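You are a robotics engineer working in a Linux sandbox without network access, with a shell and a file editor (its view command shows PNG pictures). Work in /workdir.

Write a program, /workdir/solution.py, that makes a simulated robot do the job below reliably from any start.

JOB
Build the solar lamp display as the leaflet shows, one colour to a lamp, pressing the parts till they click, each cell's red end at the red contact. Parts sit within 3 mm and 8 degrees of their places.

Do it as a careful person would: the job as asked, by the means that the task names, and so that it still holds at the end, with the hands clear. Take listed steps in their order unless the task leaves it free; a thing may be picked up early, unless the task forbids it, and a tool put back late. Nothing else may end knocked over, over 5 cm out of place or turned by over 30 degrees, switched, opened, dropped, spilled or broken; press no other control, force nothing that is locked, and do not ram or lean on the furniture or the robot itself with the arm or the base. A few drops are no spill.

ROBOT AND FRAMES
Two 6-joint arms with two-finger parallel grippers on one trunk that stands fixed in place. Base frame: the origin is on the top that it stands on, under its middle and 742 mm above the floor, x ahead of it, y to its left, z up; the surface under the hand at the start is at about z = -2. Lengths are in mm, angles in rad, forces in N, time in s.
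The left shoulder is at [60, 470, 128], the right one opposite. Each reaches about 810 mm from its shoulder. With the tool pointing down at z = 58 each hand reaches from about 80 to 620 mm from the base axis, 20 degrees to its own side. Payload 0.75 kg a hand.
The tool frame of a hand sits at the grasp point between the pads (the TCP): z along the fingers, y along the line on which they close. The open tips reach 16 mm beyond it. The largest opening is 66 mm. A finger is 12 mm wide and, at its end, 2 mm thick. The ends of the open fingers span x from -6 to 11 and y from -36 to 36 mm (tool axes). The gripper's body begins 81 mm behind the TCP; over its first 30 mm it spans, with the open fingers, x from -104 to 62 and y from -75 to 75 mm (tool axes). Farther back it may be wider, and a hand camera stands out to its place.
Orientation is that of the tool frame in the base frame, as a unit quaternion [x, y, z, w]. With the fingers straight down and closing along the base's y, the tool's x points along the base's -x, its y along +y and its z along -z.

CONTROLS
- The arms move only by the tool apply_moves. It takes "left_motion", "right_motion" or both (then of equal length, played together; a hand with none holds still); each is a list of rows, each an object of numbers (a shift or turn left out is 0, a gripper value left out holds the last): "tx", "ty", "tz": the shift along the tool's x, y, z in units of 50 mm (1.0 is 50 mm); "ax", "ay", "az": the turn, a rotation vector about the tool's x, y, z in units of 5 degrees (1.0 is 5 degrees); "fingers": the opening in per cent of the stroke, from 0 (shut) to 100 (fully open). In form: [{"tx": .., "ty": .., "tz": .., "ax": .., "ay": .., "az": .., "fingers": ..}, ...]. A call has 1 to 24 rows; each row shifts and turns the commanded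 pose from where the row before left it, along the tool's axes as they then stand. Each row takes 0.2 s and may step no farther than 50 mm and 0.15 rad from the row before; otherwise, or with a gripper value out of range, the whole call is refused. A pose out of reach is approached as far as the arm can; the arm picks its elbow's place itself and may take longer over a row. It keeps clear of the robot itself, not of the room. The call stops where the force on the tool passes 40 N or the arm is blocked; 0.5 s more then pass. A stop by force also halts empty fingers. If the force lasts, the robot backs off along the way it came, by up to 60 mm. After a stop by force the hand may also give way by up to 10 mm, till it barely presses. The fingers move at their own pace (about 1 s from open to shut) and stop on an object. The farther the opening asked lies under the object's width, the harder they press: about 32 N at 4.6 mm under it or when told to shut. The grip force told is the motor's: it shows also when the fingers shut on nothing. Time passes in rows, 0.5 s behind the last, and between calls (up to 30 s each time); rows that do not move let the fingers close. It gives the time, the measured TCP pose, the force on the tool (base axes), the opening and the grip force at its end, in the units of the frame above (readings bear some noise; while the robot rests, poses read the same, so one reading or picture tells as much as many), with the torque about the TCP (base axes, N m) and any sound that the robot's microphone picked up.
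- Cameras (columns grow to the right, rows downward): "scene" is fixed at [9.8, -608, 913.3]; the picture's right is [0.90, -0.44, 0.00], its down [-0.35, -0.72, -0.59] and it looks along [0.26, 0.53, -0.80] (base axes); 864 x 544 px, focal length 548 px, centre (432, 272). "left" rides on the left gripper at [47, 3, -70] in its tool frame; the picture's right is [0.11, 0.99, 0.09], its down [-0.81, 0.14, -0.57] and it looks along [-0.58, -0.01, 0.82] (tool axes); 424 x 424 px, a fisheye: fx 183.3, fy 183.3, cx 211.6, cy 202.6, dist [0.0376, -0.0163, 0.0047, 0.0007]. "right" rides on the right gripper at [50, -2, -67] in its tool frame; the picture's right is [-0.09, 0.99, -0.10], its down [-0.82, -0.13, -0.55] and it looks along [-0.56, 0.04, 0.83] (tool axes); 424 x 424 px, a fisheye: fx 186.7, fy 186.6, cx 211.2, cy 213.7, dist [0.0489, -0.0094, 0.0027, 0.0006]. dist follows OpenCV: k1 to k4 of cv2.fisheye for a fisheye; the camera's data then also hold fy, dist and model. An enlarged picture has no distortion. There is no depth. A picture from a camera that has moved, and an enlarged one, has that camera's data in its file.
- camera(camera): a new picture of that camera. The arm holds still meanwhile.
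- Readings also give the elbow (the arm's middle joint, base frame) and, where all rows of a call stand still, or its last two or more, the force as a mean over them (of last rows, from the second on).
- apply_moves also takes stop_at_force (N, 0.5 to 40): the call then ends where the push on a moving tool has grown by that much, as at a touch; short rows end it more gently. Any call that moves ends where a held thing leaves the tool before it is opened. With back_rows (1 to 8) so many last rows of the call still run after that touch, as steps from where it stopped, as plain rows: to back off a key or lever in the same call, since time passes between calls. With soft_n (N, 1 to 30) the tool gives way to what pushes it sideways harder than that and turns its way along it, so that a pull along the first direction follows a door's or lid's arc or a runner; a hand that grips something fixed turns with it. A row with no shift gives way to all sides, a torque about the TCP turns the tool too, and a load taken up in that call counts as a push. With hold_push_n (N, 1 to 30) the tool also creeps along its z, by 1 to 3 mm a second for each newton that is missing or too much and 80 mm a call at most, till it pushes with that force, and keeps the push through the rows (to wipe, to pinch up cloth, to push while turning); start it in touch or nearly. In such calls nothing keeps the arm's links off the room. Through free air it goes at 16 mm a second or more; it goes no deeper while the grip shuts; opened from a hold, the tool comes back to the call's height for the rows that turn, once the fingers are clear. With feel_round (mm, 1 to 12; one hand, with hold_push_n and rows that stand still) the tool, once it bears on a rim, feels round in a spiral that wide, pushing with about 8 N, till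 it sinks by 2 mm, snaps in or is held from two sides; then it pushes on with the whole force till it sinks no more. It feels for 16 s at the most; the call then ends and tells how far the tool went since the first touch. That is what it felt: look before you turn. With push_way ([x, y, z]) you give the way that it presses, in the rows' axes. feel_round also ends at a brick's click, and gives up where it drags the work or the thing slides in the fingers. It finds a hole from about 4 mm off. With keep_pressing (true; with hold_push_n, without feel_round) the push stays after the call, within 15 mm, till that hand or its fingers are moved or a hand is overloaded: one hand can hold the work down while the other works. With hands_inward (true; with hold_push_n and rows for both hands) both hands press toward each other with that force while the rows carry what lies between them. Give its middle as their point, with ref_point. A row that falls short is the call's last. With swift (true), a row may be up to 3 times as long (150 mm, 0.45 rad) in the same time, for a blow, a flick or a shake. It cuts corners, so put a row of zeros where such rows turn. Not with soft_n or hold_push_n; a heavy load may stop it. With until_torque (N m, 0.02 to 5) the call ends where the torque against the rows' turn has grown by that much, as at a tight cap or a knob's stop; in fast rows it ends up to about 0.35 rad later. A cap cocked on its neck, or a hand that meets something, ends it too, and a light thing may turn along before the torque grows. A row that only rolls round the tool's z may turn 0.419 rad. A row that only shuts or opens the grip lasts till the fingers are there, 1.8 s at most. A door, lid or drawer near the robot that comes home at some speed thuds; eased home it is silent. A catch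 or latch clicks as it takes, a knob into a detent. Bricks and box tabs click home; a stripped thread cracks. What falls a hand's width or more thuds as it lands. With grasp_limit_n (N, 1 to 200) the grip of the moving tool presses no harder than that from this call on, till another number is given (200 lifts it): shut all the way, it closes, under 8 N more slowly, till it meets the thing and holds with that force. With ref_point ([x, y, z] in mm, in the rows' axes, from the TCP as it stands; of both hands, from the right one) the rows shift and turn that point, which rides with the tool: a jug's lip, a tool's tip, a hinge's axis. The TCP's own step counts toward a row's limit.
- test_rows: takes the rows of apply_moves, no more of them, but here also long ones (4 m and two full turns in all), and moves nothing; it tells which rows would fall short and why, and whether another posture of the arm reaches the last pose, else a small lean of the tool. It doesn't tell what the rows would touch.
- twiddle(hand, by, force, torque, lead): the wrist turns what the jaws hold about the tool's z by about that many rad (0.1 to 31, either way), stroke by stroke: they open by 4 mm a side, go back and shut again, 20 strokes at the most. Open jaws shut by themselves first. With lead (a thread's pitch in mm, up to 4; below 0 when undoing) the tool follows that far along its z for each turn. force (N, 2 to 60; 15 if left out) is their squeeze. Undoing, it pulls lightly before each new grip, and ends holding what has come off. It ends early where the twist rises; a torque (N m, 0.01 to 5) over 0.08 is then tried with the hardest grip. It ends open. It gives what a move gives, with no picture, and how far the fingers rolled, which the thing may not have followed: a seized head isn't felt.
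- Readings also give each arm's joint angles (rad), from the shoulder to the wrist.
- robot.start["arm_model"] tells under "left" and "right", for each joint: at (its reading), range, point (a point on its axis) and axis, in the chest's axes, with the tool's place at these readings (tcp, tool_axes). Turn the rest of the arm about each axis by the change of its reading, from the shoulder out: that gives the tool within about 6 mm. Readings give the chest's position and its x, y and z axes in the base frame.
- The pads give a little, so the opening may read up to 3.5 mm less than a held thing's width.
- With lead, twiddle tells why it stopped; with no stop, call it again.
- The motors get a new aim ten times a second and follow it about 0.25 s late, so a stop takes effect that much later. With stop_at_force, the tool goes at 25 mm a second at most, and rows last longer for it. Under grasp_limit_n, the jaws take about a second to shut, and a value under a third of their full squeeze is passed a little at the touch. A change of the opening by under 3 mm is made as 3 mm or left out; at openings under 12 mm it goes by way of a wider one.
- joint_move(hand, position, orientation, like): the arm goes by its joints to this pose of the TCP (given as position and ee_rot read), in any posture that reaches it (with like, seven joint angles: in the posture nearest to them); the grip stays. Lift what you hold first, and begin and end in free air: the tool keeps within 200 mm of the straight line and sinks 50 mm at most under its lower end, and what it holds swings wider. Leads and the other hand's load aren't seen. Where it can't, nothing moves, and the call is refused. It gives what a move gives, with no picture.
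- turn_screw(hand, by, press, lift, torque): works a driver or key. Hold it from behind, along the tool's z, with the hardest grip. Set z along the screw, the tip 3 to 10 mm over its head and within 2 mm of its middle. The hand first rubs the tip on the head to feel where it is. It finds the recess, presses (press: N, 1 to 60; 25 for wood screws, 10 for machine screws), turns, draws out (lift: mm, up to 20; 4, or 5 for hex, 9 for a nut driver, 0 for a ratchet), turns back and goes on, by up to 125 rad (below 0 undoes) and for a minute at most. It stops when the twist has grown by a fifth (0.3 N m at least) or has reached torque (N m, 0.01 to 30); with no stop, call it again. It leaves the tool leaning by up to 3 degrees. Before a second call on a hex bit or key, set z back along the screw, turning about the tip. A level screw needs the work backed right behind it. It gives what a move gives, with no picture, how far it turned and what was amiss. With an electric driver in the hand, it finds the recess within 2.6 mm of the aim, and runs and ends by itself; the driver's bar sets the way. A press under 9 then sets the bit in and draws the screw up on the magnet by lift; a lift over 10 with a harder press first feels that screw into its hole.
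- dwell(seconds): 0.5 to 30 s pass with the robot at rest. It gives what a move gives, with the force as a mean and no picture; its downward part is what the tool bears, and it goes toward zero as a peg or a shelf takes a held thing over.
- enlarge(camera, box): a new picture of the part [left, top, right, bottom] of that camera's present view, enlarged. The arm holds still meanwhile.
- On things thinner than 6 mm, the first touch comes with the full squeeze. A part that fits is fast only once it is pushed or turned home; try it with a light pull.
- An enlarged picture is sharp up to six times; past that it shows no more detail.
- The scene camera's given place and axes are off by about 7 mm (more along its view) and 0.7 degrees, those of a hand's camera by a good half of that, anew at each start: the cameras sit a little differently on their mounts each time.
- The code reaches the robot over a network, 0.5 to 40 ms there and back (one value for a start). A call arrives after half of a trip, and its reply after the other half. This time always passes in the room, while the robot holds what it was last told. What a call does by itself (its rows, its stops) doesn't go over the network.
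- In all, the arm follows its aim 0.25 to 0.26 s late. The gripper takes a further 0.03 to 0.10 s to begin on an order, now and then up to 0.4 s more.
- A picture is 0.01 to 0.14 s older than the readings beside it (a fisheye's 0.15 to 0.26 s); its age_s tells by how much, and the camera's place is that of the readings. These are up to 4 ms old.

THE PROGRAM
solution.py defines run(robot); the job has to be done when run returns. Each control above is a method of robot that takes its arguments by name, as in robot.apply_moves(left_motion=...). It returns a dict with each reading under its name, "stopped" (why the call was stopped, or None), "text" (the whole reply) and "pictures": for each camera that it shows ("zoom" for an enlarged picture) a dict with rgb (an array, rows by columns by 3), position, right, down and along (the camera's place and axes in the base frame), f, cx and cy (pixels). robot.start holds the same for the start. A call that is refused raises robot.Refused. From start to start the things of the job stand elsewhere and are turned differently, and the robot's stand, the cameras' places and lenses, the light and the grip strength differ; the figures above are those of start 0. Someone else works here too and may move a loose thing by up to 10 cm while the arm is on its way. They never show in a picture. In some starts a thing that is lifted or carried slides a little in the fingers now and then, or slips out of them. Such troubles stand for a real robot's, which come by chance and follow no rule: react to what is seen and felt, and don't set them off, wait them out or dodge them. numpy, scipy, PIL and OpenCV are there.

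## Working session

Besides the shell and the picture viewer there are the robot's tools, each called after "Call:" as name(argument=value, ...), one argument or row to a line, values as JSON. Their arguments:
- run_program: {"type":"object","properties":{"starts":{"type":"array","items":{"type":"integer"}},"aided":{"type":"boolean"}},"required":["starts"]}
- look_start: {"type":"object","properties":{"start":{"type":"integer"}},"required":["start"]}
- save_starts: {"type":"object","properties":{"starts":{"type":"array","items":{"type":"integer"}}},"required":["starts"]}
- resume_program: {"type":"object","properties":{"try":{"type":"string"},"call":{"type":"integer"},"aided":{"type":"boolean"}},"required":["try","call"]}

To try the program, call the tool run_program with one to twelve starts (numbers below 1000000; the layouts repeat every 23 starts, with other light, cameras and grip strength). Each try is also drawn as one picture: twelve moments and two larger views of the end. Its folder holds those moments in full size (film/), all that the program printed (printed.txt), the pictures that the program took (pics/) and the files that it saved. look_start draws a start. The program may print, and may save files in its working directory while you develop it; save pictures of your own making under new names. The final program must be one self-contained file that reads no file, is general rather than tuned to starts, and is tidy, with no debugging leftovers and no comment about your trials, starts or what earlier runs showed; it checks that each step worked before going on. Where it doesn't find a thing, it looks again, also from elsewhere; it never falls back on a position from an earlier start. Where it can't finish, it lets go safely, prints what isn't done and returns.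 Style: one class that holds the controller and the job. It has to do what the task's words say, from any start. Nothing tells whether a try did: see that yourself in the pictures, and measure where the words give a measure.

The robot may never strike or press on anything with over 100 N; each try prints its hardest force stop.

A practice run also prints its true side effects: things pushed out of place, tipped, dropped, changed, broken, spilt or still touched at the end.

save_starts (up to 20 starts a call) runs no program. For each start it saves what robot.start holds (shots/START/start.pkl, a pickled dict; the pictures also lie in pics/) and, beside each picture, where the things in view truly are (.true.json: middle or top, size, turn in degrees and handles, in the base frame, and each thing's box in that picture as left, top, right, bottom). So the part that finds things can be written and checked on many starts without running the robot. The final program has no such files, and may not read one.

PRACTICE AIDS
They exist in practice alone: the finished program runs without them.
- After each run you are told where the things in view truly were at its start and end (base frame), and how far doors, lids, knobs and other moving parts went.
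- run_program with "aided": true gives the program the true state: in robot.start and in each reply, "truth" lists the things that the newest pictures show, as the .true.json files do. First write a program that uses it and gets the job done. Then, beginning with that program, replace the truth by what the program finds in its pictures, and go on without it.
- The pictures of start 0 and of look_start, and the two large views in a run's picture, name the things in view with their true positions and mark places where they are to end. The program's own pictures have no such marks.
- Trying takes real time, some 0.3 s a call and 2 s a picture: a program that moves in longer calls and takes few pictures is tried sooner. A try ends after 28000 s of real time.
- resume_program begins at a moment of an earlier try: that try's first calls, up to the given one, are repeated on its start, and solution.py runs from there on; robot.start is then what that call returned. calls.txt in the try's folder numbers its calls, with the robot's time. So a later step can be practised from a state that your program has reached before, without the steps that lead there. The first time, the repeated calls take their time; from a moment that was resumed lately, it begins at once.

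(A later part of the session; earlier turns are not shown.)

```bash
cd /workdir && cat src/40* src/45*
```

```text
# ---------------------------------------------------------------- pictures

DIRECTIONS = 12


def view_of(picture):
    axes = np.array([picture['right'], picture['down'], picture['along']], float).T
    pose = shift(picture['position'])
    pose[:3, :3] = Rotation.from_matrix(axes).as_matrix()
    fisheye = picture.get('model') == 'fisheye'
    rgb = np.asarray(picture['rgb'])
    return Record(rgb=rgb, pose=pose, focal=np.array([picture['f'], picture.get('fy', picture['f'])]),
                  centre=np.array([picture['cx'], picture['cy']]) - 0.5,
                  bend=np.r_[picture['dist'][::-1], 1] if fisheye else None,
                  usable=np.ones(rgb.shape[:2], bool), edges=None, colours=None)


def project(view, points):
    local = (np.asarray(points, float) - view.pose[:3, 3]) @ view.pose[:3, :3]
    if view.bend is None:
        return local[..., :2] / np.maximum(local[..., 2:], 1) * view.focal + view.centre
    radius = np.hypot(local[..., 0], local[..., 1]) + 1e-9
    angle = np.minimum(np.arctan2(radius, local[..., 2]), 1.6)
    stretch = angle * np.polyval(view.bend, angle ** 2) / radius
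    return local[..., :2] * stretch[..., None] * view.focal + view.centre


def sight_lines(view, pixels):
    flat = (np.asarray(pixels, float) - view.centre) / view.focal
    depth = np.ones(flat.shape[:-1])
    if view.bend is not None:
        angle = radius = length(flat) + 1e-9
        for _ in range(8):
            angle = radius / np.polyval(view.bend, angle ** 2)
        depth = radius / np.tan(angle)
    return unit(np.concatenate([flat, depth[..., None]], -1)) @ view.pose[:3, :3].T


def on_level(view, pixels, height):
    """The points at the given height that the pixels show."""
    sight, eye = sight_lines(view, pixels), view.pose[:3, 3]
    return eye + sight * ((height - eye[2]) / np.minimum(sight[..., 2:], -1e-3))


def box_for(camera, points):
    """The box of a fisheye's picture whose enlargement just shows the points."""
    local = carry(inverse(camera.pose), points)
    flat = (local[:, :2] / np.maximum(local[:, 2:], 1)).clip(-1.6, 1.6)
    middle, half = (flat.min(0) + flat.max(0)) / 2, np.ptp(flat, axis=0).max() / 2
    wanted = np.arctan(np.clip(middle + max(half, 0.12) * np.array([[-1], [1]]), -1.7, 1.7))
    box = camera.centre + 0.85 * wanted * camera.focal
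    for _ in range(10):
        sight = sight_lines(camera, list(itertools.product(*np.linspace(*box, 7).T))) @ camera.pose[:3, :3]
        angles = np.arctan2(sight[:, :2], sight[:, 2:])
        box += 0.5 * (wanted - [angles.min(0), angles.max(0)]) * camera.focal
    return (box + 0.5).clip(0, camera.usable.shape[::-1]).ravel().tolist()


def lookup(image, pixels):
    """The image's values at the pixels, zero outside it."""
    columns, rows = np.moveaxis(np.rint(pixels).astype(int), -1, 0)
    inside = (columns >= 0) & (columns < image.shape[1]) & (rows >= 0) & (rows < image.shape[0])
    return image[rows * inside, columns * inside] * inside


def paint(image, pixels, value):
    """Fills the convex hull of the pixels."""
    hull = cv2.convexHull(np.rint(np.clip(pixels, -4000, 4000) * 8).astype(np.int32))
    cv2.fillConvexPoly(image, hull, value, shift=3)


def grown(mask, reach):
    size = 2 * int(reach) + 1
    return cv2.dilate(mask.astype(np.uint8), cv2.getStructuringElement(cv2.MORPH_ELLIPSE, (size, size))) > 0


def edges_of(view):
    """The picture's edge points, and for each pixel and direction the nearest of them."""
    if view.edges is not None:
        return view.edges
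    image = cv2.GaussianBlur(view.rgb.astype(np.float32), (0, 0), 1.0 if view.bend is None else 0.7)
    dx, dy = (cv2.Scharr(image, -1, *order, scale=1 / 32) for order in ((1, 0), (0, 1)))
    xx, yy, xy = (dx * dx).mean(2), (dy * dy).mean(2), (dx * dy).mean(2)
    strength = np.sqrt((xx + yy + np.hypot(xx - yy, 2 * xy)) / 2)
    floor = max(2.5 * np.median(strength[view.usable]), 0.9) if view.usable.any() else np.inf
    rows, columns = np.nonzero((strength > floor) & view.usable)
    sine, cosine = (cv2.GaussianBlur(part, (0, 0), 1.0)[rows, columns] for part in (2 * xy, xx - yy))
    angle = np.arctan2(sine, cosine) / 2
    normal = np.c_[np.cos(angle), np.sin(angle)]
    here = strength[rows, columns]
    ahead, back = (ndimage.map_coordinates(strength, [rows + s * normal[:, 1], columns + s * normal[:, 0]],
                                           order=1, mode='nearest') for s in (1, -1))
    ridge = (here > ahead) & (here >= back)
    chains = np.zeros(strength.shape, np.uint8)
    chains[rows[ridge], columns[ridge]] = 1
    chain = cv2.connectedComponents(chains)[1][rows, columns]
    ridge &= np.bincount(chain, minlength=1)[chain] >= 6
    offset = (ahead - back) / (2 * np.maximum(2 * here - ahead - back, 1e-6))
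    places = np.c_[columns, rows] + offset[:, None] * normal
    nearest = np.empty((DIRECTIONS,) + strength.shape, np.int32)
    for way in range(DIRECTIONS):
        chosen = np.flatnonzero(ridge & (np.abs(wrap(angle - way * np.pi / DIRECTIONS, np.pi)) < 21 * DEG))
        blank = np.ones(strength.shape, np.uint8)
        blank[rows[chosen], columns[chosen]] = 0
        labels = cv2.distanceTransformWithLabels(blank, cv2.DIST_L2, 5, labelType=cv2.DIST_LABEL_PIXEL)[1]
        nearest[way] = np.r_[-1, chosen][labels.clip(0, len(chosen))]
    clearness = here / (here + floor)
    view.edges = Record(places=np.vstack([places, (-1e4, -1e4)]), clearness=np.r_[clearness, 0],
                        nearest=nearest)
    return view.edges


def leeway(turns, shifts, axes=np.eye(4)):
    """How far a pose may be off: typical turns about and shifts along the given axes."""
    return np.kron(np.eye(2), axes[:3, :3]) * np.r_[np.broadcast_to(turns, 3), np.broadcast_to(shifts, 3)]


def edge_samples(shape, pose, view, screens, most):
    """The shape's visible edges at this pose, evenly spread over the picture."""
    placed = moved(shape, pose)
    points, tangents, weights = visible_edges(placed, view.pose[:3, 3], screens)
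    pixels = project(view, points)
    order = np.flatnonzero(lookup(view.usable, pixels))
    order = order[np.argsort(-weights[order], kind='stable')]
    order = order[np.sort(np.unique(pixels[order] // 2 @ (1, 1e4), return_index=True)[1])]
    order = order[np.linspace(0, len(order) - 1, min(most, len(order))).astype(int)]
    return points[order], tangents[order], weights[order]


def match_edges(view, samples, pivot, twists):
    """For each twist of the samples about the pivot: where they lie and the nearest edges."""
    points, tangents, weights = samples
    turns = Rotation.from_rotvec(twists[:, :3]).as_matrix().transpose(0, 2, 1)
    arms = (points - pivot) @ turns
    places = arms + (pivot + twists[:, 3:])[:, None]
    pixels = project(view, places)
    along = unit(project(view, places + 0.1 * tangents @ turns) - pixels)
    normals = along[..., ::-1] * (1, -1)
    ways = np.rint(np.arctan2(normals[..., 1], normals[..., 0]) * DIRECTIONS / np.pi).astype(int) % DIRECTIONS
    edges = edges_of(view)
    cells = np.rint(pixels).astype(int).clip(0, np.array(view.usable.shape[::-1]) - 1)
    found = edges.nearest[ways, cells[..., 1], cells[..., 0]]
    gaps = edges.places[found] - pixels
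    across = (gaps * normals).sum(-1)
    aside = np.maximum(np.abs((gaps * along).sum(-1)) - 1, 0)
    return Record(arms=arms, places=places, pixels=pixels, normals=normals, across=across,
                  distance=np.hypot(across, aside), weights=weights * edges.clearness[found])


def fit(shape, views, pose, spread, screens=(), guesses=600):
    """Lays the shape's edges on those of the views, near the pose and within its leeway.

    Gives the pose, the share of the edges that was found (score), the number of samples in
    view, and the information matrix of a twist about the pivot.
    """
    pivot = carry(pose, middle_of(shape))

    def pose_at(step):
        twist = spread @ step
        return shift(twist[3:]) @ turn_about(pivot, twist[:3]) @ pose

    def sampled(step, most):
        back = pose @ inverse(pose_at(step))
        sets = [edge_samples(shape, pose_at(step), view, screens, most) for view in views]
        return [(view, (carry(back, p), t @ back[:3, :3].T, w))
                for view, (p, t, w) in zip(views, sets) if len(p) > 3]

    def scores(sets, steps, reach):
        matches = [match_edges(view, samples, pivot, steps @ spread.T) for view, samples in sets]
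        found = sum((m.weights * np.exp(-0.5 * (m.distance / reach) ** 2)).sum(1) for m in matches)
        return found / sum(samples[2].sum() for _, samples in sets)

    def best(sets, steps, reach, count):
        merit = scores(sets, steps, reach) - 0.004 * (steps ** 2).sum(1)
        return steps[np.argsort(-merit)[:count]]

    def improved(sets, steps, reach):
        information, pull = 0, 0
        for view, samples in sets:
            m = match_edges(view, samples, pivot, steps @ spread.T)
            slope = np.stack([((project(view, m.places + 0.1 * axis) - m.pixels) * m.normals).sum(-1) * 10
                              for axis in np.eye(3)], -1)
            rows = np.concatenate([np.cross(m.arms, slope), slope], -1)
            trust = m.weights / (1 + (m.distance / reach) ** 2) ** 2 / reach ** 2 * min(1, 60 / len(samples[0]))
            weighted = (rows * trust[..., None]).transpose(0, 2, 1)
            information = information + weighted @ rows
            pull = pull + weighted @ m.across[..., None]
        change = np.linalg.solve(spread.T @ information @ spread + np.eye(6), spread.T @ pull - steps[..., None])
        return steps + change[..., 0], information

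    failed = Record(pose=pose, score=0.0, count=0, pivot=pivot, information=np.zeros((6, 6)), surprise=0.0)
    sets = sampled(np.zeros(6), 140)
    if not sets:
        return failed
    steps = np.random.default_rng(0).normal(size=(guesses, 6)) * np.linspace(0, 1.6, guesses)[:, None] ** 0.5
    scatter = max(np.median(length(match_edges(view, samples, pivot, steps[-30:] @ spread.T).pixels.std(0)))
                  for view, samples in sets)
    reach = max(scatter / 5, 2.0)
    steps = best(sets, steps, reach, max(guesses // 25, 4))
    for reach in np.geomspace(1.5 * reach, 1.5, 7):
        steps = improved(sets, steps, reach)[0]
    steps = best(sets, steps, 1.5, 1)
    for reaches in ((3, 2, 1.5), (1.5, 1, 1)):
        sets = sampled(steps[0], 500)
        if not sets:
            return failed
        for reach in reaches:
            steps, information = improved(sets, steps, reach)
    return Record(pose=pose_at(steps[0]), score=scores(sets, steps, 1.2)[0], surprise=length(steps[0]),
                  count=sum(len(samples[0]) for _, samples in sets),
                  pivot=pivot + (spread @ steps[0])[3:], information=information[0])


# ---------------------------------------------------------------- colours

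def colours_of(view):
    """For each colour of the job, the pixels that have it. The blue table is the yardstick."""
    if view.colours is not None:
        return view.colours
    red, green, blue = np.moveaxis(np.log(cv2.GaussianBlur(view.rgb.astype(np.float32), (0, 0), 0.9) + 6), -1, 0)
    warm, cool, light = red - green, blue - green, (red + green + blue) / 3
    bluish = (cool - warm > 0.17) & (cool > -0.15) & (warm < -0.08)
    tint, level = (np.median(x[bluish]) for x in (cool - warm, light)) if bluish.mean() > 0.03 else (0.35, 4.7)
    light, tint = light - level, (cool - warm) / tint
    plain = (cool > -0.2) & (warm < 0.2) & (cool - warm > -0.27)
    grey = plain & (tint < 0.55)
    view.colours = {
        'orange': (warm > 0.43) & (cool < -0.3 * warm),
        'red': (warm > 0.45) & (cool >= -0.3 * warm),
        'green': (warm < -0.15) & (cool < -0.3),
        'yellow': (np.abs(warm - 0.1) < 0.2) & (cool < -0.85),
        'white': grey & (light > -0.05),
        'black': grey & (light < 0.05),
        'glass': plain & (light > 0.12) & (tint < 0.8),
        'panel': (cool > 0.12) & (warm > -0.6 * cool),
        'table': bluish & ~grey}
    return view.colours


def patches(mask, least=1):
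    """The pixels of the mask's connected patches, the largest first."""
    labels = cv2.connectedComponents(cv2.morphologyEx(mask.astype(np.uint8), cv2.MORPH_OPEN, np.ones((3, 3))))[1]
    sizes = np.bincount(labels.ravel())
    return [np.argwhere(labels == label)[:, ::-1] for label in np.argsort(-sizes) if label and sizes[label] >= least]


def covered(view, solids):
    """The pixels that show these solids."""
    image = np.zeros(view.usable.shape, np.uint8)
    for solid in solids:
        points = solid.corners
        if len(points) <= 8:
            points = np.linspace(points[:, None], points[None], 12).reshape(-1, 3)
        ahead = unit(points - view.pose[:3, 3]) @ view.pose[:3, 2] > 0.15
        if ahead.any():
            paint(image, project(view, points[ahead]), 1)
    return image > 0
```

```bash
cd /workdir && cat src/60* src/62*
```

```text
# ---------------------------------------------------------------- the controller and the job

class LampBuilder:
    def __init__(self, robot):
        self.robot = robot
        self.reading = robot.start
        self.arms = [self.new_arm('left', 1), self.new_arm('right', -1)]
        self.scale = 1.0
        self.table = -5.0
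        self.stand = self.rack = self.leaflet = None
        self.parts = []
        self.order = None
        self.surveyed = self.resting = False

    def new_arm(self, name, side):
        arm = Record(name=name, side=side, shoulder=np.array([60, side * 470, 128.0]), offsets=np.zeros(6),
                     load=None, parked=False)
        arm.aim = self.posture(arm) + lead(self.posture(arm), 0)
        arm.camera = view_of(self.reading['pictures'][name])
        arm.mount = inverse(self.tool(arm)) @ arm.camera.pose
        return arm

    # ------------------------------------------------------------ readings

    def ask(self, control, **arguments):
        reply = getattr(self.robot, control)(**arguments)
        self.resting = control != 'apply_moves'
        self.reading = {**self.reading, **reply}
        return reply

    def read_posture(self, arm):
        pose = shift(self.reading[arm.name + '_position'])
        pose[:3, :3] = Rotation.from_quat(self.reading[arm.name + '_ee_rot']).as_matrix()
        return postures_for(arm.shoulder, pose)

    def posture(self, arm):
        return self.read_posture(arm) + arm.offsets

    def tool(self, arm):
        return link_frames(arm.shoulder, self.posture(arm))[5]

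    def gap(self, arm):
        return self.reading[arm.name + '_finger_gap']

    # ------------------------------------------------------------ obstacles

    def obstacles(self, arm, ignored=()):
        hulls = [hull_of([(-900, -1500, -100), (1500, 1500, self.table)]),
                 hull_of([(740, -1500, 0), (1500, 1500, 1500)]),
                 hull_of([(-60, -60, 0), (60, 60, 110)], rounded=True),
                 hull_of([(-35, -35, 0), (35, 35, 900)], turn(-16 * DEG * Y), True)]
        for each in self.arms:
            foot = shift(each.shoulder * (1, 1, 0))
            hulls += [hull_of([(-210, -110, -20), (105, 110, 2)], foot), hull_of([(-200, -70, 0), (0, 70, 80)], foot),
                      hull_of([(-72, -72, 0), (72, 72, 85)], foot, True),
                      hull_of([(-55, -55, 0), (55, 55, 160 if each is arm else 500)], foot, True)]
        if not self.surveyed:
            hulls.append(hull_of([(-100, -800, 0), (900, 800, 125)]))
        if self.leaflet is None:
            hulls.append(hull_of([(540, -330, 0), (900, 330, 270)]))
        else:
            hulls.append(hull_of([(-207, 0, -200), (207, 295, 3)], self.leaflet.pose @ SHEET))
        for thing in filter(None, (self.stand, self.rack)):
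            hulls += [hull_of(solid.corners, thing.pose) for solid in thing.shape.solids]
        for part in self.parts:
            if part.pose is not None and not any(part is other for other in ignored):
                hulls.append(hull_of(corners_of(part.shape), part.pose, part.kind != 'sign'))
        return hulls

    def scenery(self, ignored=()):
        """The solids of all things whose place is known."""
        things = [thing for thing in (self.stand, self.rack, self.leaflet, *self.parts)
                  if thing and thing.pose is not None and not any(thing is other for other in ignored)]
        return [solid for thing in things for solid in moved_solids(thing.shape, thing.pose)]

    def rate(self, arm, poses, balls, ignored=()):
        """The postures for these tool poses, and a cost that is infinite where the arm can't go."""
        postures = postures_for(arm.shoulder, poses)
        costs = strain(postures)
        possible = np.isfinite(costs)
        if possible.any():
            room = room_for(arm.shoulder, postures[possible], balls, self.obstacles(arm, ignored))
            costs[possible] += np.where(room > 0.2, 4 * np.maximum(1 - room, 0) ** 2, np.inf)
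        return postures, costs

    # ------------------------------------------------------------ moving

    def drive(self, arm, aims, **options):
        """Takes the command through these joint angles. Tells whether it got to the end."""
        aims = paced(arm.shoulder, np.vstack([arm.aim, aims]), 45, keep=True)
        for first in range(0, len(aims), 24):
            batch = aims[first:first + 24]
            poses = link_frames(arm.shoulder, np.vstack([arm.aim, batch]))[5]
            steps = [inverse(before) @ after for before, after in zip(poses, poses[1:])]
            rows = [dict(zip(('tx', 'ty', 'tz', 'ax', 'ay', 'az'),
                             np.r_[step[:3, 3] / 50, turn_of(step) / (5 * DEG)].tolist())) for step in steps]
            reply = self.ask('apply_moves', **{arm.name + '_motion': rows}, **options)
            if reply['stopped']:
                LOG('STOPPED', arm.name, reply['stopped'])  #D
                arm.aim = self.read_posture(arm)
                return False
            arm.aim = batch[-1]
        KEEP('drive', name=arm.name, aim=arm.aim, q=self.read_posture(arm), n=len(aims), r={k: v for k, v in reply.items() if k.startswith(arm.name)})  #D
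        return True

    def glide(self, arm, postures, bend=0, **options):
        """Takes the arm on from the first posture, with the lead that its soft joints need."""
        ways = np.clip((postures - postures[np.maximum(np.arange(len(postures)) - 4, 0)]) / 0.003, -1, 1)
        return self.drive(arm, (postures - arm.offsets + lead(postures, ways))[1:] + bend, **options)

    def rebase(self, arm, goal, share):
        """At rest in free air, puts a share of what the arm misses of its goal down to the command."""
        arm.aim = arm.aim + share * (self.posture(arm) - goal)

    def settle(self, arm, pose, point=TIP, tolerance=0.8):
        """Brings the tool down to the pose, always by the same short way, till this point of it is true."""
        goal, above = postures_for(arm.shoulder, np.array([pose, shift(4 * Z) @ pose]))
        back = np.copysign(np.maximum(np.abs(above - goal), 0.006), above - goal)
        for share in (1, 0.7, 0.5, 0.5, 0.5):
            if not self.glide(arm, np.array([self.posture(arm)] + [goal + back * k for k in (1, 1, 0.6, 0.2, 0)])):
                raise RuntimeError('the %s hand met something' % arm.name)
            self.rebase(arm, goal, share)
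            KEEP('settle', k=share, miss=carry(self.tool(arm), point) - carry(pose, point))  #D
            if length((carry(self.tool(arm), point) - carry(pose, point)) * (1, 1, 0.5)) < tolerance:
                break

    def route(self, arm, goal):
        """The postures of a short way to the goal with ample room, lifting the hand where needed."""
        start, hulls, balls = self.posture(arm), self.obstacles(arm), self.balls(arm)
        best, least = None, np.inf
        rises = sorted(itertools.product((0, 60, 150, 280, 450), repeat=2), key=sum)
        for (first, last), span in itertools.product(rises, (555, 450)):
            corners = [start, raised(start, first, span), raised(goal, last, span), goal]
            path = paced(arm.shoulder, np.array(corners), 14)
            room = room_for(arm.shoulder, path, balls, hulls)
            ramp = 0.3 * np.arange(len(path))
            wanted = np.minimum(2.5, np.minimum(room[0] + ramp, room[-1] + ramp[::-1]))
            cost = len(path) + 100 * np.max(wanted - room) + 1000 * (room.min() < min(0.2, room[0] - 0.1))
            if cost < least:
                best, least = corners, cost
            if cost < len(path) + 2:
                break
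        if least > 1000:
            raise RuntimeError('no free way for the %s arm' % arm.name)
        path = paced(arm.shoulder, np.array(best), 38)
        padded = np.vstack([start, start, start, path, goal, goal])
        return (padded[:-2] + padded[1:-1] + padded[2:]) / 3

    def balls(self, arm, wish=15):
        """The hand and its load as they travel, when all of it needs the same room."""
        balls = hand_balls(self.gap(arm))
        balls[:, 4] = wish
        return balls

    def travel(self, arm, goal):
        for other in self.arms:
            if other is not arm:
                self.park(other)
        arm.parked = False
        if not self.glide(arm, self.route(arm, goal)):
            raise RuntimeError('the %s arm was stopped on its way' % arm.name)
        self.rebase(arm, goal, 0.5)

    def park(self, arm):
        if not arm.parked:
            arm.parked = self.glide(arm, self.route(arm, np.array([arm.side * 0.75, -0.3, 1.65, 0, 1.75, 0])))

    def grip(self, arm, gap):
        self.ask('apply_moves', **{arm.name + '_motion': [{'fingers': float(min(100 * gap / WIDEST, 100))}]})

    # ------------------------------------------------------------ looking

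    def rest(self):
        """Pictures are a little older than the readings, so the arm has to stand still for a moment."""
        if not self.resting:
            self.ask('dwell', seconds=0.5)

    def picture(self, arm, points=None):
        """A view from the hand's camera, enlarged to show these points if there are any."""
        self.rest()
        tool = self.tool(arm)
        arm.camera.pose = tool @ arm.mount
        if points is None:
            view = view_of(self.ask('camera', camera=arm.name)['pictures'][arm.name])
            view.usable &= length(np.indices(view.usable.shape).T - view.centre) < 1.1 * view.focal[0]
        else:
            view = view_of(self.ask('enlarge', camera=arm.name, box=box_for(arm.camera, points))['pictures']['zoom'])
        view.pose = arm.camera.pose
        fingers = np.zeros(view.usable.shape, np.uint8)
        for sections in carry(tool, finger_sections(self.gap(arm), np.linspace(16.2, -60, 14))):
            for pair in zip(sections, sections[1:]):
                paint(fingers, project(view, np.vstack(pair)), 1)
        view.usable &= ~grown(fingers, 3 + view.focal[0] / 150)
        return view

    def face(self, point, distance, lean, arms=None, earlier=(), towards=0 * X):
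        """Brings a camera to this distance from the point, by about that lean from straight above.

        It prefers to look towards the given side, and postures unlike the earlier ones. Gives the arm.
        """
        gaze = inverse(shift([50, 0, -68]) @ turn(-12 * DEG * Y))
        grid = np.array(list(itertools.product(np.arange(12) * 30 * DEG, lean + np.array([-15, 0, 15, 30]) * DEG,
                                               (0.85, 1, 1.3), np.arange(12) * 30 * DEG)))
        poses = np.tile(np.eye(4), (len(grid), 1, 1))
        poses[:, :3, :3] = Rotation.from_euler('ZYZ', grid[:, [0, 1, 3]] + (0, np.pi, 0)).as_matrix()
        poses[:, :3, 3] = point - poses[:, :3, 2] * distance * grid[:, [2]]
        choices = []
        for arm in arms or self.arms:
            postures, costs = self.rate(arm, poses @ gaze, self.balls(arm, 45))
            costs += (3 * (grid[:, 1] - lean)) ** 2 + (3 * (grid[:, 2] - 1)) ** 2 + 0.3 * arm.parked
            costs += 0.08 * length(postures - self.posture(arm)) - 3 * poses[:, :3, 2] @ towards
            for posture in earlier:
                costs += 1.5 * np.exp(-length((postures - posture) * (2, 2, 1, 1, 1, 0.5)) ** 2)
            choices.append((costs.min(), arm, postures[costs.argmin()]))
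        cost, arm, posture = min(choices, key=lambda choice: choice[0])
        if not np.isfinite(cost):
            raise RuntimeError('no camera gets there')
        self.travel(arm, posture)
        return arm

    def mount_camera(self, arm):
        """Corrects the camera's place on the hand by the outline of the fingers in its picture."""
        self.rest()
        tool, outline = self.tool(arm), finger_outline(self.gap(arm))
        view = self.picture(arm, carry(tool, outline.points[outline.points[:, 2] > -15]))
        view.usable[:] = True
        found = fit(outline, [view], tool, leeway(0.4 * DEG, 5), guesses=4000)
        LOG('mount', arm.name, round(found.score, 2), (inverse(found.pose) @ tool)[:3, 3], turn_of(inverse(found.pose) @ tool) / DEG)  #D
        if found.score > 0.6:
            arm.mount = inverse(found.pose) @ view.pose
        return found.score > 0.6
```

```bash
cd /workdir && cat src/64* tail.py mk.sh dev.py ed.py x1.py
```

```text
    # ------------------------------------------------------------ getting to know the table

    def spot_stand(self, arm):
        """Looks for the stand's green top; its holes tell which way round it is. Gives a view and the fit."""
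        point, earlier = np.array([320.0, 0, STAND_TOP]), []
        shape = moved(stand_shape(), np.eye(4), self.scale)
        for _ in range(5):
            self.face(point, 400, 10 * DEG, [arm], earlier)
            earlier.append(self.posture(arm))
            view = self.picture(arm)
            green = colours_of(view)['green']
            for pixels in patches(green & view.usable, 500)[:1]:
                places = on_level(view, pixels, self.table + STAND_TOP * self.scale)
                point[:2], sides, angle = cv2.minAreaRect(places[:, :2].astype(np.float32))
                pose = shift([*point[:2], self.table]) @ turn((angle + 90 * (sides[1] > sides[0])) * DEG * Z)
                fits = [fit(shape, [view], pose @ turn(way * Z), leeway(2 * DEG, (12, 12, 25)), guesses=4000)
                        for way in (0, np.pi)]
                holes = self.scale * (np.outer(HOLES, X) + STAND_TOP * Z)
                for found in fits:
                    LOG('stand', round(found.score, 2), found.pose[:3, 3], round(heading(found.pose[:, 0]) / DEG, 1), lookup(green, project(view, carry(found.pose, holes))))  #D
                    if found.score > 0.5 and not lookup(green, project(view, carry(found.pose, holes))).any():
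                        return view, found
        raise RuntimeError('the stand was not found')

    def calibrate(self):
        """Each hand looks at the stand from many sides. That tells the arms' errors and the sizes."""
        sightings = []
        for arm in self.arms[::-1]:
            earlier = []
            while len(earlier) < 4:
                self.face(np.array([320.0, 0, STAND_TOP]), 400, 10 * DEG, [arm], earlier)
                earlier.append(self.posture(arm))
                if self.mount_camera(arm):
                    break
            view, found = self.spot_stand(arm)
            for along, distance, lean in ((0, 0, 0), (0, 280, 35), (-70, 200, 10), (60, 220, 40), (-40, 220, 40),
                                          (70, 200, 15), (0, 300, 25), (0, 200, 45)):
                if distance:
                    self.face(carry(self.stand.pose, (along, 0, STAND_TOP)), distance, lean * DEG, [arm], earlier)
                    earlier.append(self.posture(arm))
                    view = self.picture(arm)
                    found = fit(self.stand.shape, [view], self.stand.pose, leeway(1.5 * DEG, 8), guesses=3000)
                KEEP('cal', name=arm.name, view=view, q=self.read_posture(arm), mount=arm.mount, f=found, s=self.scale, lag=arm.aim - self.read_posture(arm))  #D
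                if found.score > 0.5:
                    seen = inverse(view.pose) @ found.pose
                    seen[:3, 3] /= self.scale
                    sightings.append(Record(arm=arm, posture=self.read_posture(arm), mount=arm.mount, seen=seen))
                    self.adjust(sightings, level(found.pose, self.table))

    def adjust(self, sightings, guess):
        """Finds the joint offsets, the scale and the stand's pose that explain the sightings best."""
        owners = [int(sighting.arm is self.arms[1]) for sighting in sightings]
        postures = np.array([sighting.posture for sighting in sightings])

        def decoded(values):
            stand = guess @ shift(values[12:15] * (50, 50, 10)) @ turn(0.1 * values[15] * Z)
            return values[:12].reshape(2, 6) * 1.5 * DEG, stand, 1 + 0.06 * values[16]

        def misses(values):
            offsets, stand, scale = decoded(values)
            errors = []
            for sighting, tool in zip(sightings, link_frames(0 * Z, postures + offsets[owners])[5]):
                seen = shift((scale - 1) * sighting.seen[:3, 3]) @ sighting.seen
                errors.append(inverse(shift(sighting.arm.shoulder) @ tool) @ stand @ inverse(sighting.mount @ seen))
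            errors = np.array(errors)
            turns = Rotation.from_matrix(errors[:, :3, :3]).as_rotvec()
            return np.r_[turns.ravel() / (0.4 * DEG), errors[:, :3, 3].ravel(), values]

        result = least_squares(misses, np.zeros(17), method='lm')
        (self.arms[0].offsets, self.arms[1].offsets), pose, self.scale = decoded(result.x)
        self.stand = Record(shape=moved(stand_shape(), np.eye(4), self.scale), pose=pose)
        self.table = pose[2, 3]
        if len(sightings) % 8 == 0: LOG('adjust', len(sightings), pose[:3, 3], round(heading(pose[:, 0]) / DEG, 1), round(360 * self.scale, 1), result.fun[:-17].reshape(2, -1, 3).std(1).ravel(), result.x[:12] * 1.5)  #D

    def read_leaflet(self):
        """Finds the leaflet and reads from its plan which colour goes into which hole."""
        shape, pose, earlier = leaflet_shape(), shift([570, 0, self.table]), []
        spread = leeway(np.array([0.3, 1, 4]) * DEG, (45, 45, 3))
        for _ in range(5):
            arm = self.face(carry(pose @ SHEET, (0, 90, 0)), 470, 30 * DEG, None, earlier, towards=X)
            earlier.append(self.posture(arm))
            view = self.picture(arm, carry(pose @ SHEET, 140 * Y + spokes(12) * (300, 220, 0)))
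            found = fit(shape, [view], pose, spread, guesses=12000)
            found = fit(shape, [view], found.pose, leeway(1 * DEG, 6))
            LOG('leaflet', round(found.score, 2), found.pose[:3, 3], turn_of(found.pose) / DEG)  #D
            KEEP('leaf', view=view, pose=found.pose)  #D
            if found.score < 0.45:
                continue
            pose = found.pose
            self.leaflet = Record(shape=shape, pose=pose)
            lids = carry(pose @ SHEET, PLAN_MIDDLE + PLAN_SCALE * (np.outer(HOLES, X)[:, None] + 22.5 * spokes(4)))
            view = self.picture(arm, carry(pose @ SHEET, PLAN_MIDDLE + 100 * spokes(8)))
            red, green, blue = (np.median(lookup(channel, project(view, lids)), 1) + 1 for channel in cv2.split(view.rgb))
            KEEP('plan', view=view, pose=found.pose)  #D
            LOG('plan', red, green, blue)  #D
            order = np.where(red > 1.8 * blue, 'orange', np.where(green > 0.6 * green.max(), 'white', 'black'))
            if sorted(order) == sorted(COLOURS):
                self.order = list(order)
                return
        raise RuntimeError('the leaflet could not be read')

    def find_rack(self):
        """Finds the wooden rack that some of the parts lie on."""
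        shape, earlier = moved(rack_shape(), np.eye(4), self.scale), []
        for y in (330, 330, 330, -330):
            arm = self.face(np.array([340.0, y, 0]), 440, 10 * DEG, None, earlier)
            earlier.append(self.posture(arm))
            view = self.picture(arm)
            colours = colours_of(view)
            wood = self.open_table(view) & ~np.any(list(colours.values()), 0)
            for pixels in patches(grown(wood, 2), 1000)[:1]:
                middle = np.percentile(on_level(view, pixels, self.table + 15), (3, 97), axis=0).mean(0)
                view = self.picture(arm, middle + 180 * spokes(12))
                fits = [fit(shape, [view], level(shift(middle), self.table) @ turn(angle * DEG * Z),
                            leeway(np.array([0.3, 0.3, 8]) * DEG, (14, 14, 1.5)), self.scenery(), 1500)
                        for angle in range(0, 360, 30)]
                found = max(fits, key=lambda each: each.score)
                LOG('rack', np.array([f.score for f in fits]), middle, found.pose[:3, 3], turn_of(found.pose) / DEG)  #D
                KEEP('rack', view=view, pose=found.pose)  #D
                if found.score > 0.3:
                    self.rack = Record(shape=shape, pose=level(found.pose, self.table))
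                    return

    def open_table(self, view):
        """The pixels within the table's outline that neither the robot nor a known thing covers."""
        outline = np.zeros(view.usable.shape, np.uint8)
        pieces = patches(colours_of(view)['table'] & view.usable, 800)
        if pieces:
            paint(outline, np.vstack(pieces), 1)
        robot = [turned([(60, 0), (60, 45), (40, 110)], None), moved(turned([(25, 0), (25, 400)], None), turn(-16 * DEG * Y))]
        for arm in self.arms:
            base = union(block((-210, 105), (-107, 107), (-8, 2), None), turned([(70, 0), (70, 90), (45, 200)], None))
            robot.append(moved(base, shift(arm.shoulder * (1, 1, 0))))
        hidden = covered(view, self.scenery([self.rack]) + union(*robot).solids)
        return view.usable & ~grown(hidden | (outline == 0), 5)

    def sightings(self, view):
        """The sight lines to patches that may be parts, the largest first, with their colours."""
        colours, free = colours_of(view), self.open_table(view)
        masks = {'orange': colours['orange'], 'black': colours['black'], 'green': colours['green'],
                 'yellow': colours['yellow'], 'white': colours['white'] | colours['glass']}
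        found = [(pixels, colour) for colour, mask in masks.items() for pixels in patches(mask & free, 70)]
        return sorted(found, key=lambda each: -len(each[0]))


import pickle, time, traceback
np.set_printoptions(precision=2, suppress=True, linewidth=170)
_log = open('log.txt', 'w'); _keep = open('keep.pkl', 'wb'); _B = []
def LOG(*a):
    print('%6.1f #%d' % (_B[0].reading['t'], _B[0].calls) if _B else '', *a, file=_log, flush=True)
def _slim(v):
    if isinstance(v, Record) and hasattr(v, 'rgb'):
        return Record(**{**vars(v), 'edges': None, 'colours': None})
    if isinstance(v, list): return [_slim(x) for x in v]
    return v
def KEEP(tag, **k):
    pickle.dump((tag, _B[0].calls, {n: _slim(v) for n, v in k.items()}), _keep); _keep.flush()
_ask = LampBuilder.ask
def _counted(self, control, **k):
    self.calls += 1
    r = _ask(self, control, **k)
    extra = [l for l in r['text'].split('\n') if l.strip() and not l.startswith(('left_', 'right_', 'chest', 't:', 'truth', 'left joints', 'right joints'))]
    if extra and control not in ('enlarge', 'camera'): LOG('   says:', ' | '.join(extra)[:300])
    if 'truth' in r and r['truth']: self.truth = r['truth']
    return r
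LampBuilder.ask = _counted; LampBuilder.calls = 0
def run(robot):
    b = LampBuilder(robot); _B[:] = [b]; t0 = time.time(); c0 = time.process_time()
    try: exp(b) if 'exp' in globals() else b.work()
    except BaseException: LOG(traceback.format_exc()); raise
    finally: LOG('real', round(time.time() - t0), 'cpu', round(time.process_time() - c0))
#!/bin/bash
# mk.sh [experiment.py]  -> development solution.py
cd /workdir; cat src/*.py $1 tail.py > solution.py; python -m py_compile solution.py
import glob,pickle,json,time,sys,os
_src=''.join(open(_f).read() for _f in sorted(glob.glob('/workdir/src/*.py')))
open('/tmp/all.py','w').write(_src)
def LOG(*a): print(*a)
def KEEP(*a,**k): pass
exec(compile(_src,'/tmp/all.py','exec'))
np.set_printoptions(precision=2,suppress=True,linewidth=170)
def loadv(p):
    d=json.load(open(p+'.json')); d['rgb']=cv2.imread(p+'.png')[...,::-1].copy(); return view_of(d)
def tile(ims,cols):
    h=max(i.shape[0] for i in ims);w=max(i.shape[1] for i in ims)
    M=np.zeros(((len(ims)+cols-1)//cols*h,cols*w,3),np.uint8)
    for k,i in enumerate(ims): M[k//cols*h:k//cols*h+i.shape[0],k%cols*w:k%cols*w+i.shape[1]]=i
    return M
def draw(view,items,size=424,crop=True,text='',gamma=0.8):
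    P=[project(view,edge_samples(s,p,view,(),900)[0]) for s,p in items]
    H,W=view.rgb.shape[:2]; A=np.vstack(P) if P else np.zeros((0,2))
    if crop and len(A): lo,hi=A.min(0),A.max(0); c=(lo+hi)/2; r=(hi-lo).max()*0.58+5; w=h=size; k=size/(2*r)
    else: c=np.array([W,H])/2-.5; k=size/H; w,h=int(W*k),size
    M=np.array([[k,0,w/2-k*c[0]],[0,k,h/2-k*c[1]]])
    src=(255*(view.rgb[...,::-1]/255)**gamma); src[~view.usable,0]+=50
    im=cv2.warpAffine(src.clip(0,255).astype(np.uint8),M,(w,h),flags=cv2.INTER_CUBIC)
    for i,p in enumerate(P):
        for u in (p@M[:,:2].T+M[:,2]).round().astype(int):
            if 0<=u[0]<w and 0<=u[1]<h: im[u[1],u[0]]=[(0,255,255),(255,0,255),(0,255,0)][i%3]
    cv2.putText(im,text,(3,12),0,0.45,(0,0,255),1)
    return im
def rpose(r,h):
    M=shift(r[h+'_position']); M[:3,:3]=Rotation.from_quat(r[h+'_ee_rot']).as_matrix(); return M
def ortho(v,o,a,b,na,nb,step):
    A,B=np.meshgrid(np.arange(na)*step,np.arange(nb)*step); p=project(v,np.array(o)+A[...,None]*a+B[...,None]*b).astype(np.float32)
    im=cv2.remap((255*(v.rgb[...,::-1]/255)**.6).astype(np.uint8),p[...,0],p[...,1],cv2.INTER_LINEAR); k=int(100/step); im[::k,::3]=(0,255,255); im[::3,::k]=(0,255,255); return im
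def kept(run,*tags):
    out=[]
    with open('/workdir/runs/%s/keep.pkl'%run,'rb') as f:
        while True:
            try: t,n,d=pickle.load(f)
            except Exception: return out
            if t in tags or not tags: out.append(Record(tag=t,call=n,**d))
import glob
def sub(old,new,count=1):
    hits=[f for f in glob.glob('/workdir/src/*.py') if old in open(f).read()]
    n=sum(open(f).read().count(old) for f in hits)
    assert n==count or (count==0 and n>0),(n,old[:80])
    for f in hits:
        s=open(f).read(); open(f,'w').write(s.replace(old,new))
def redef(name,new):
    "replace a whole def (function or method)"
    import re
    for f in glob.glob('/workdir/src/*.py'):
        s=open(f).read(); m=re.search(r'^( {0,4})def %s\('%name,s,re.M)
        if m and (len(m.group(1))==len(new)-len(new.lstrip(' ')) or not new):
            ind=len(m.group(1)); e=re.search(r'\n\n+(?= {0,%d}\S)|\n*\Z'%ind,s[m.end():])
            open(f,'w').write(s[:m.start()]+new.rstrip('\n')+s[m.end()+(e.start() if new else e.end()):]); return
    raise KeyError(name)
def exp(b):
    b.calibrate(); b.read_leaflet(); b.find_rack()
    KEEP('world',stand=b.stand.pose,rack=b.rack and b.rack.pose,leaflet=b.leaflet.pose,scale=b.scale,table=b.table)
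    for i,y in enumerate((520,260,0,-260,-520)):
        for x in (190,500)[::(-1)**i]:
            P=np.array([x,y,0.]); arm=b.face(P,450,10*DEG); v=b.picture(arm,P+215*spokes(12)); KEEP('tile',name=arm.name,P=P,view=v)
            done=getattr(b,'done',[]); b.done=done
            for px,c in b.sightings(v)[:14]:
                p=on_level(v,px.mean(0),b.table+18)
                if any(length(p-q)<25 for q in done): continue
                done.append(p); KEEP('seed',view=b.picture(arm,p+75*spokes(8)),point=p,colour=c,n=len(px))
```

```bash
cd /workdir && cat c1.py; cat fake.py; ls runs/014_start2 runs/014_start2/film; cat shots/2/pics/*scene*.true.json | head -c 5000
```

```text
from dev import *
def tw(v): 
    M=np.tile(np.eye(4),(len(v),1,1)); M[:,:3,:3]=Rotation.from_rotvec(v[:,:3]).as_matrix(); M[:,:3,3]=v[:,3:]; return M
VIS=float(os.environ.get('VIS',1)); ROT=float(os.environ.get('ROT',.15))
N=['off','mount','comp','play','gain','sin','cos','base','lag']
def solve(S,use,verbose=False):
    Q=np.array([k.q for k in S]); I=np.array([int(k.name=='right') for k in S]); G=-lead(Q,0); M=np.array([k.mount for k in S]); R0=np.array([inverse(k.view.pose)@k.f.pose for k in S]); s0=np.array([k.s for k in S])
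    LAG=np.array([k.lag for k in S])-lead(Q,0)
    SH=np.array([shift([60,470-940*i,128.]) for i in I]); W0=level(S[-1].f.pose,-5)
    WH=[]
    for k,sh in zip(S,SH):
        w=(sh@link_frames(0*Z,k.q)[4])[:3,3]; A=np.eye(6); A[3:,:3]=-np.cross(np.eye(3),k.f.pivot-w)
        Cv=np.linalg.inv(k.f.information)*VIS**2+A@np.diag([(ROT*DEG)**2]*3+[.4**2]*3)@A.T; WH.append(np.linalg.cholesky(np.linalg.inv(Cv)).T)
    WH=np.array(WH); VP=np.array([k.view.pose for k in S]); PV=np.array([np.r_[k.f.pivot,1] for k in S]); FP=np.array([inverse(k.f.pose) for k in S])
    def res(x,full=True):
        W=W0@shift(x[:3]*50)@turn(Z*x[3]*.1); s=1+x[4]*.1; p={n:np.zeros((len(S),6)) for n in N}
        for n,v in zip(use,x[5:].reshape(-1,2,6)): p[n]=v[I]
        q=Q+p['off']*2*DEG+p['comp']*G*3+p['play']*np.tanh(G*STIFFNESS/30)*DEG+p['gain']*(Q-Q.mean(0))*.01+(p['sin']*np.sin(Q)+p['cos']*np.cos(Q))*DEG+p['lag']*np.tanh(LAG/.003)*DEG*.5
        T=SH@tw(p['base']*([.5*DEG]*3+[2]*3))@link_frames(0*Z,q)[5]; C=T@shift(-100*Z)@tw(p['mount']*([2*DEG]*3+[2]*3))@shift(100*Z)@M
        R=R0.copy(); R[:,:3,3]*=(s/s0)[:,None]
        E=np.linalg.inv(T)@W@np.linalg.inv(C@R)@T; r=np.c_[Rotation.from_matrix(E[:,:3,:3]).as_rotvec()/DEG*3,E[:,:3,3]]
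        Rp=np.linalg.inv(C)@W; Rp[:,:3,3]*=(s0/s)[:,None]; E=VP@Rp@FP; t=np.c_[Rotation.from_matrix(E[:,:3,:3]).as_rotvec(),((E@PV[...,None])[...,0]-PV)[:,:3]]
        return np.r_[np.ravel(WH@t[...,None]),x] if full else (t*([3/DEG]*3+[1]*3),W,s)
    o=least_squares(res,np.zeros(5+12*len(use)),method='lm'); r,W,s=res(o.x,False)
    ev=-np.linalg.slogdet(WH)[1].sum()+o.cost+.5*np.linalg.slogdet(o.jac.T@o.jac)[1]
    print('%22s'%'+'.join(use),r.std(0)/[3,3,3,1,1,1],W[:3,3],round(heading(W[:,0])/DEG,1),round(s*360,1),round(o.cost),round(ev))
    if verbose: print(o.x[5:].reshape(-1,12)); 
    return r
if __name__=='__main__':
  for run in sys.argv[1:]:
    S=[k for k in kept(run,'cal') if k.f.score>.5]; print(run,np.array([k.f.score for k in S]))
    solve(S,['off'])
    for n in N[1:]: solve(S,['off',n],n=='mount')
    print(np.mean([np.sqrt(np.diag(np.linalg.inv(k.f.information))) for k in S],0)*([57]*3+[1]*3))
# kinematic dry run: no physics, start pictures only
from dev import *
class Fake:
    class Refused(Exception): pass
    def __init__(s,n):
        s.start=pickle.load(open('shots/%d/start.pkl'%n,'rb')); s.r=dict(s.start); s.P={h:rpose(s.r,h) for h in('left','right')}; s.t=0
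    def apply_moves(s,**k):
        for h in s.P:
            for r in k.get(h+'_motion',[]):
                t=np.array([r.get(a,0) for a in('tx','ty','tz')])*50; a=np.array([r.get(a,0) for a in('ax','ay','az')])*5*DEG
                assert length(t)<=50 and length(a)<=.15,(t,a)
                s.P[h]=s.P[h]@shift(t)@turn(a); s.t+=.2
                if 'fingers' in r: s.r[h+'_finger_gap']=r['fingers']*.66
            s.r[h+'_position']=s.P[h][:3,3]; s.r[h+'_ee_rot']=Rotation.from_matrix(s.P[h][:3,:3]).as_quat()
        s.t+=.5; s.r['t']=s.t; return dict(s.r)
    def camera(s,camera): return dict(s.r)
    def enlarge(s,camera,box): return {'pictures':{'zoom':s.start['pictures'][camera]}}
if __name__=='__main__':
    exec(open(sys.argv[1]).read()); r=Fake(0); t=time.time(); exp(LampBuilder(r)); print(r.t,time.time()-t)
runs/014_start2:
calls.txt
film
film.png
keep.pkl
log.txt
pics
printed.txt
solution.py

runs/014_start2/film:
00_0s.png
01_11s.png
02_31s.png
03_43s.png
04_63s.png
05_79s.png
06_98s.png
07_112s.png
08_133s.png
09_152s.png
10_184s.png
11_201s.png
{"time_s": 0.0, "things": [{"name": "lamp display stand", "centre": [339.0, -58.0, 27.0], "size": [387.0, 118.0, 62.0], "yaw": -83.0, "tilt": 0, "foot_top_z": [-4.0, 58.0], "box": [375, 233, 566, 371]}, {"name": "price sign", "centre": [378.0, 186.0, 53.0], "size": [65.0, 4.0, 97.0], "yaw": 9.0, "tilt": 2, "foot_top_z": [5.0, 101.0], "box": [348, 303, 365, 336]}, {"name": "black lamp spike", "centre": [442.0, 409.0, 6.0], "size": [24.0, 24.0, 86.0], "yaw": 24.0, "tilt": 83, "foot_top_z": [-12.0, 25.0], "box": [200, 357, 239, 395]}, {"name": "black lamp tube", "centre": [411.0, 251.0, 58.0], "size": [24.0, 24.0, 108.0], "yaw": -173.0, "tilt": 0, "foot_top_z": [5.0, 112.0], "box": [299, 297, 312, 343]}, {"name": "black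 lamp lens", "centre": [419.0, -528.0, 27.0], "size": [54.0, 54.0, 62.0], "yaw": 62.0, "tilt": 0, "foot_top_z": [-4.0, 58.0], "box": [600, 186, 627, 220]}, {"name": "black lamp head", "centre": [676.0, -425.0, 12.0], "size": [60.0, 60.0, 31.0], "yaw": 13.0, "tilt": 0, "foot_top_z": [-4.0, 27.0], "box": [499, 176, 514, 191]}, {"name": "rechargeable cell", "centre": [191.0, 356.0, 3.0], "size": [30.0, 15.0, 15.0], "yaw": 32.0, "tilt": 0, "foot_top_z": [-4.0, 11.0], "box": [322, 450, 335, 464]}, {"name": "black lamp lid", "centre": [515.0, -6.0, 8.0], "size": [61.0, 61.0, 25.0], "yaw": -23.0, "tilt": 0, "foot_top_z": [-4.0, 21.0], "box": [384, 262, 414, 285]}, {"name": "white lamp spike", "centre": [446.0, 57.0, 7.0], "size": [24.0, 24.0, 86.0], "yaw": -94.0, "tilt": 83, "foot_top_z": [-14.0, 27.0], "box": [385, 288, 399, 305]}, {"name": "white lamp tube", "centre": [500.0, 160.0, 8.0], "size": [24.0, 24.0, 88.0], "yaw": 61.0, "tilt": 90, "foot_top_z": [-4.0, 20.0]}, {"name": "white lamp lens", "centre": [545.0, -187.0, 27.0], "size": [60.0, 60.0, 62.0], "yaw": 151.0, "tilt": 0, "foot_top_z": [-4.0, 58.0], "box": [446, 209, 474, 245]}, {"name": "white lamp head", "centre": [346.0, -342.0, 12.0], "size": [60.0, 60.0, 31.0], "yaw": 1.0, "tilt": 0, "foot_top_z": [-4.0, 27.0], "box": [563, 240, 592, 263]}, {"name": "rechargeable cell", "centre": [252.0, 315.0, 12.0], "size": [30.0, 15.0, 15.0], "yaw": 94.0, "tilt": 0, "foot_top_z": [5.0, 19.0], "box": [325, 407, 337, 422]}, {"name": "white lamp lid", "centre": [482.0, -412.0, 8.0], "size": [61.0, 61.0, 25.0], "yaw": -91.0, "tilt": 0, "foot_top_z": [-4.0, 21.0], "box": [541, 205, 569, 228]}, {"name": "orange lamp spike", "centre": [195.0, 303.0, 6.0], "size": [24.0, 24.0, 86.0], "yaw": 3.0, "tilt": 83, "foot_top_z": [-12.0, 25.0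], "box": [325, 426, 382, 445]}, {"name": "orange lamp tube", "centre": [260.0, 243.0, 16.0], "size": [24.0, 24.0, 69.0], "yaw": -149.0, "tilt": 90, "foot_top_z": [5.0, 28.0], "box": [341, 380, 385, 404]}]}
```

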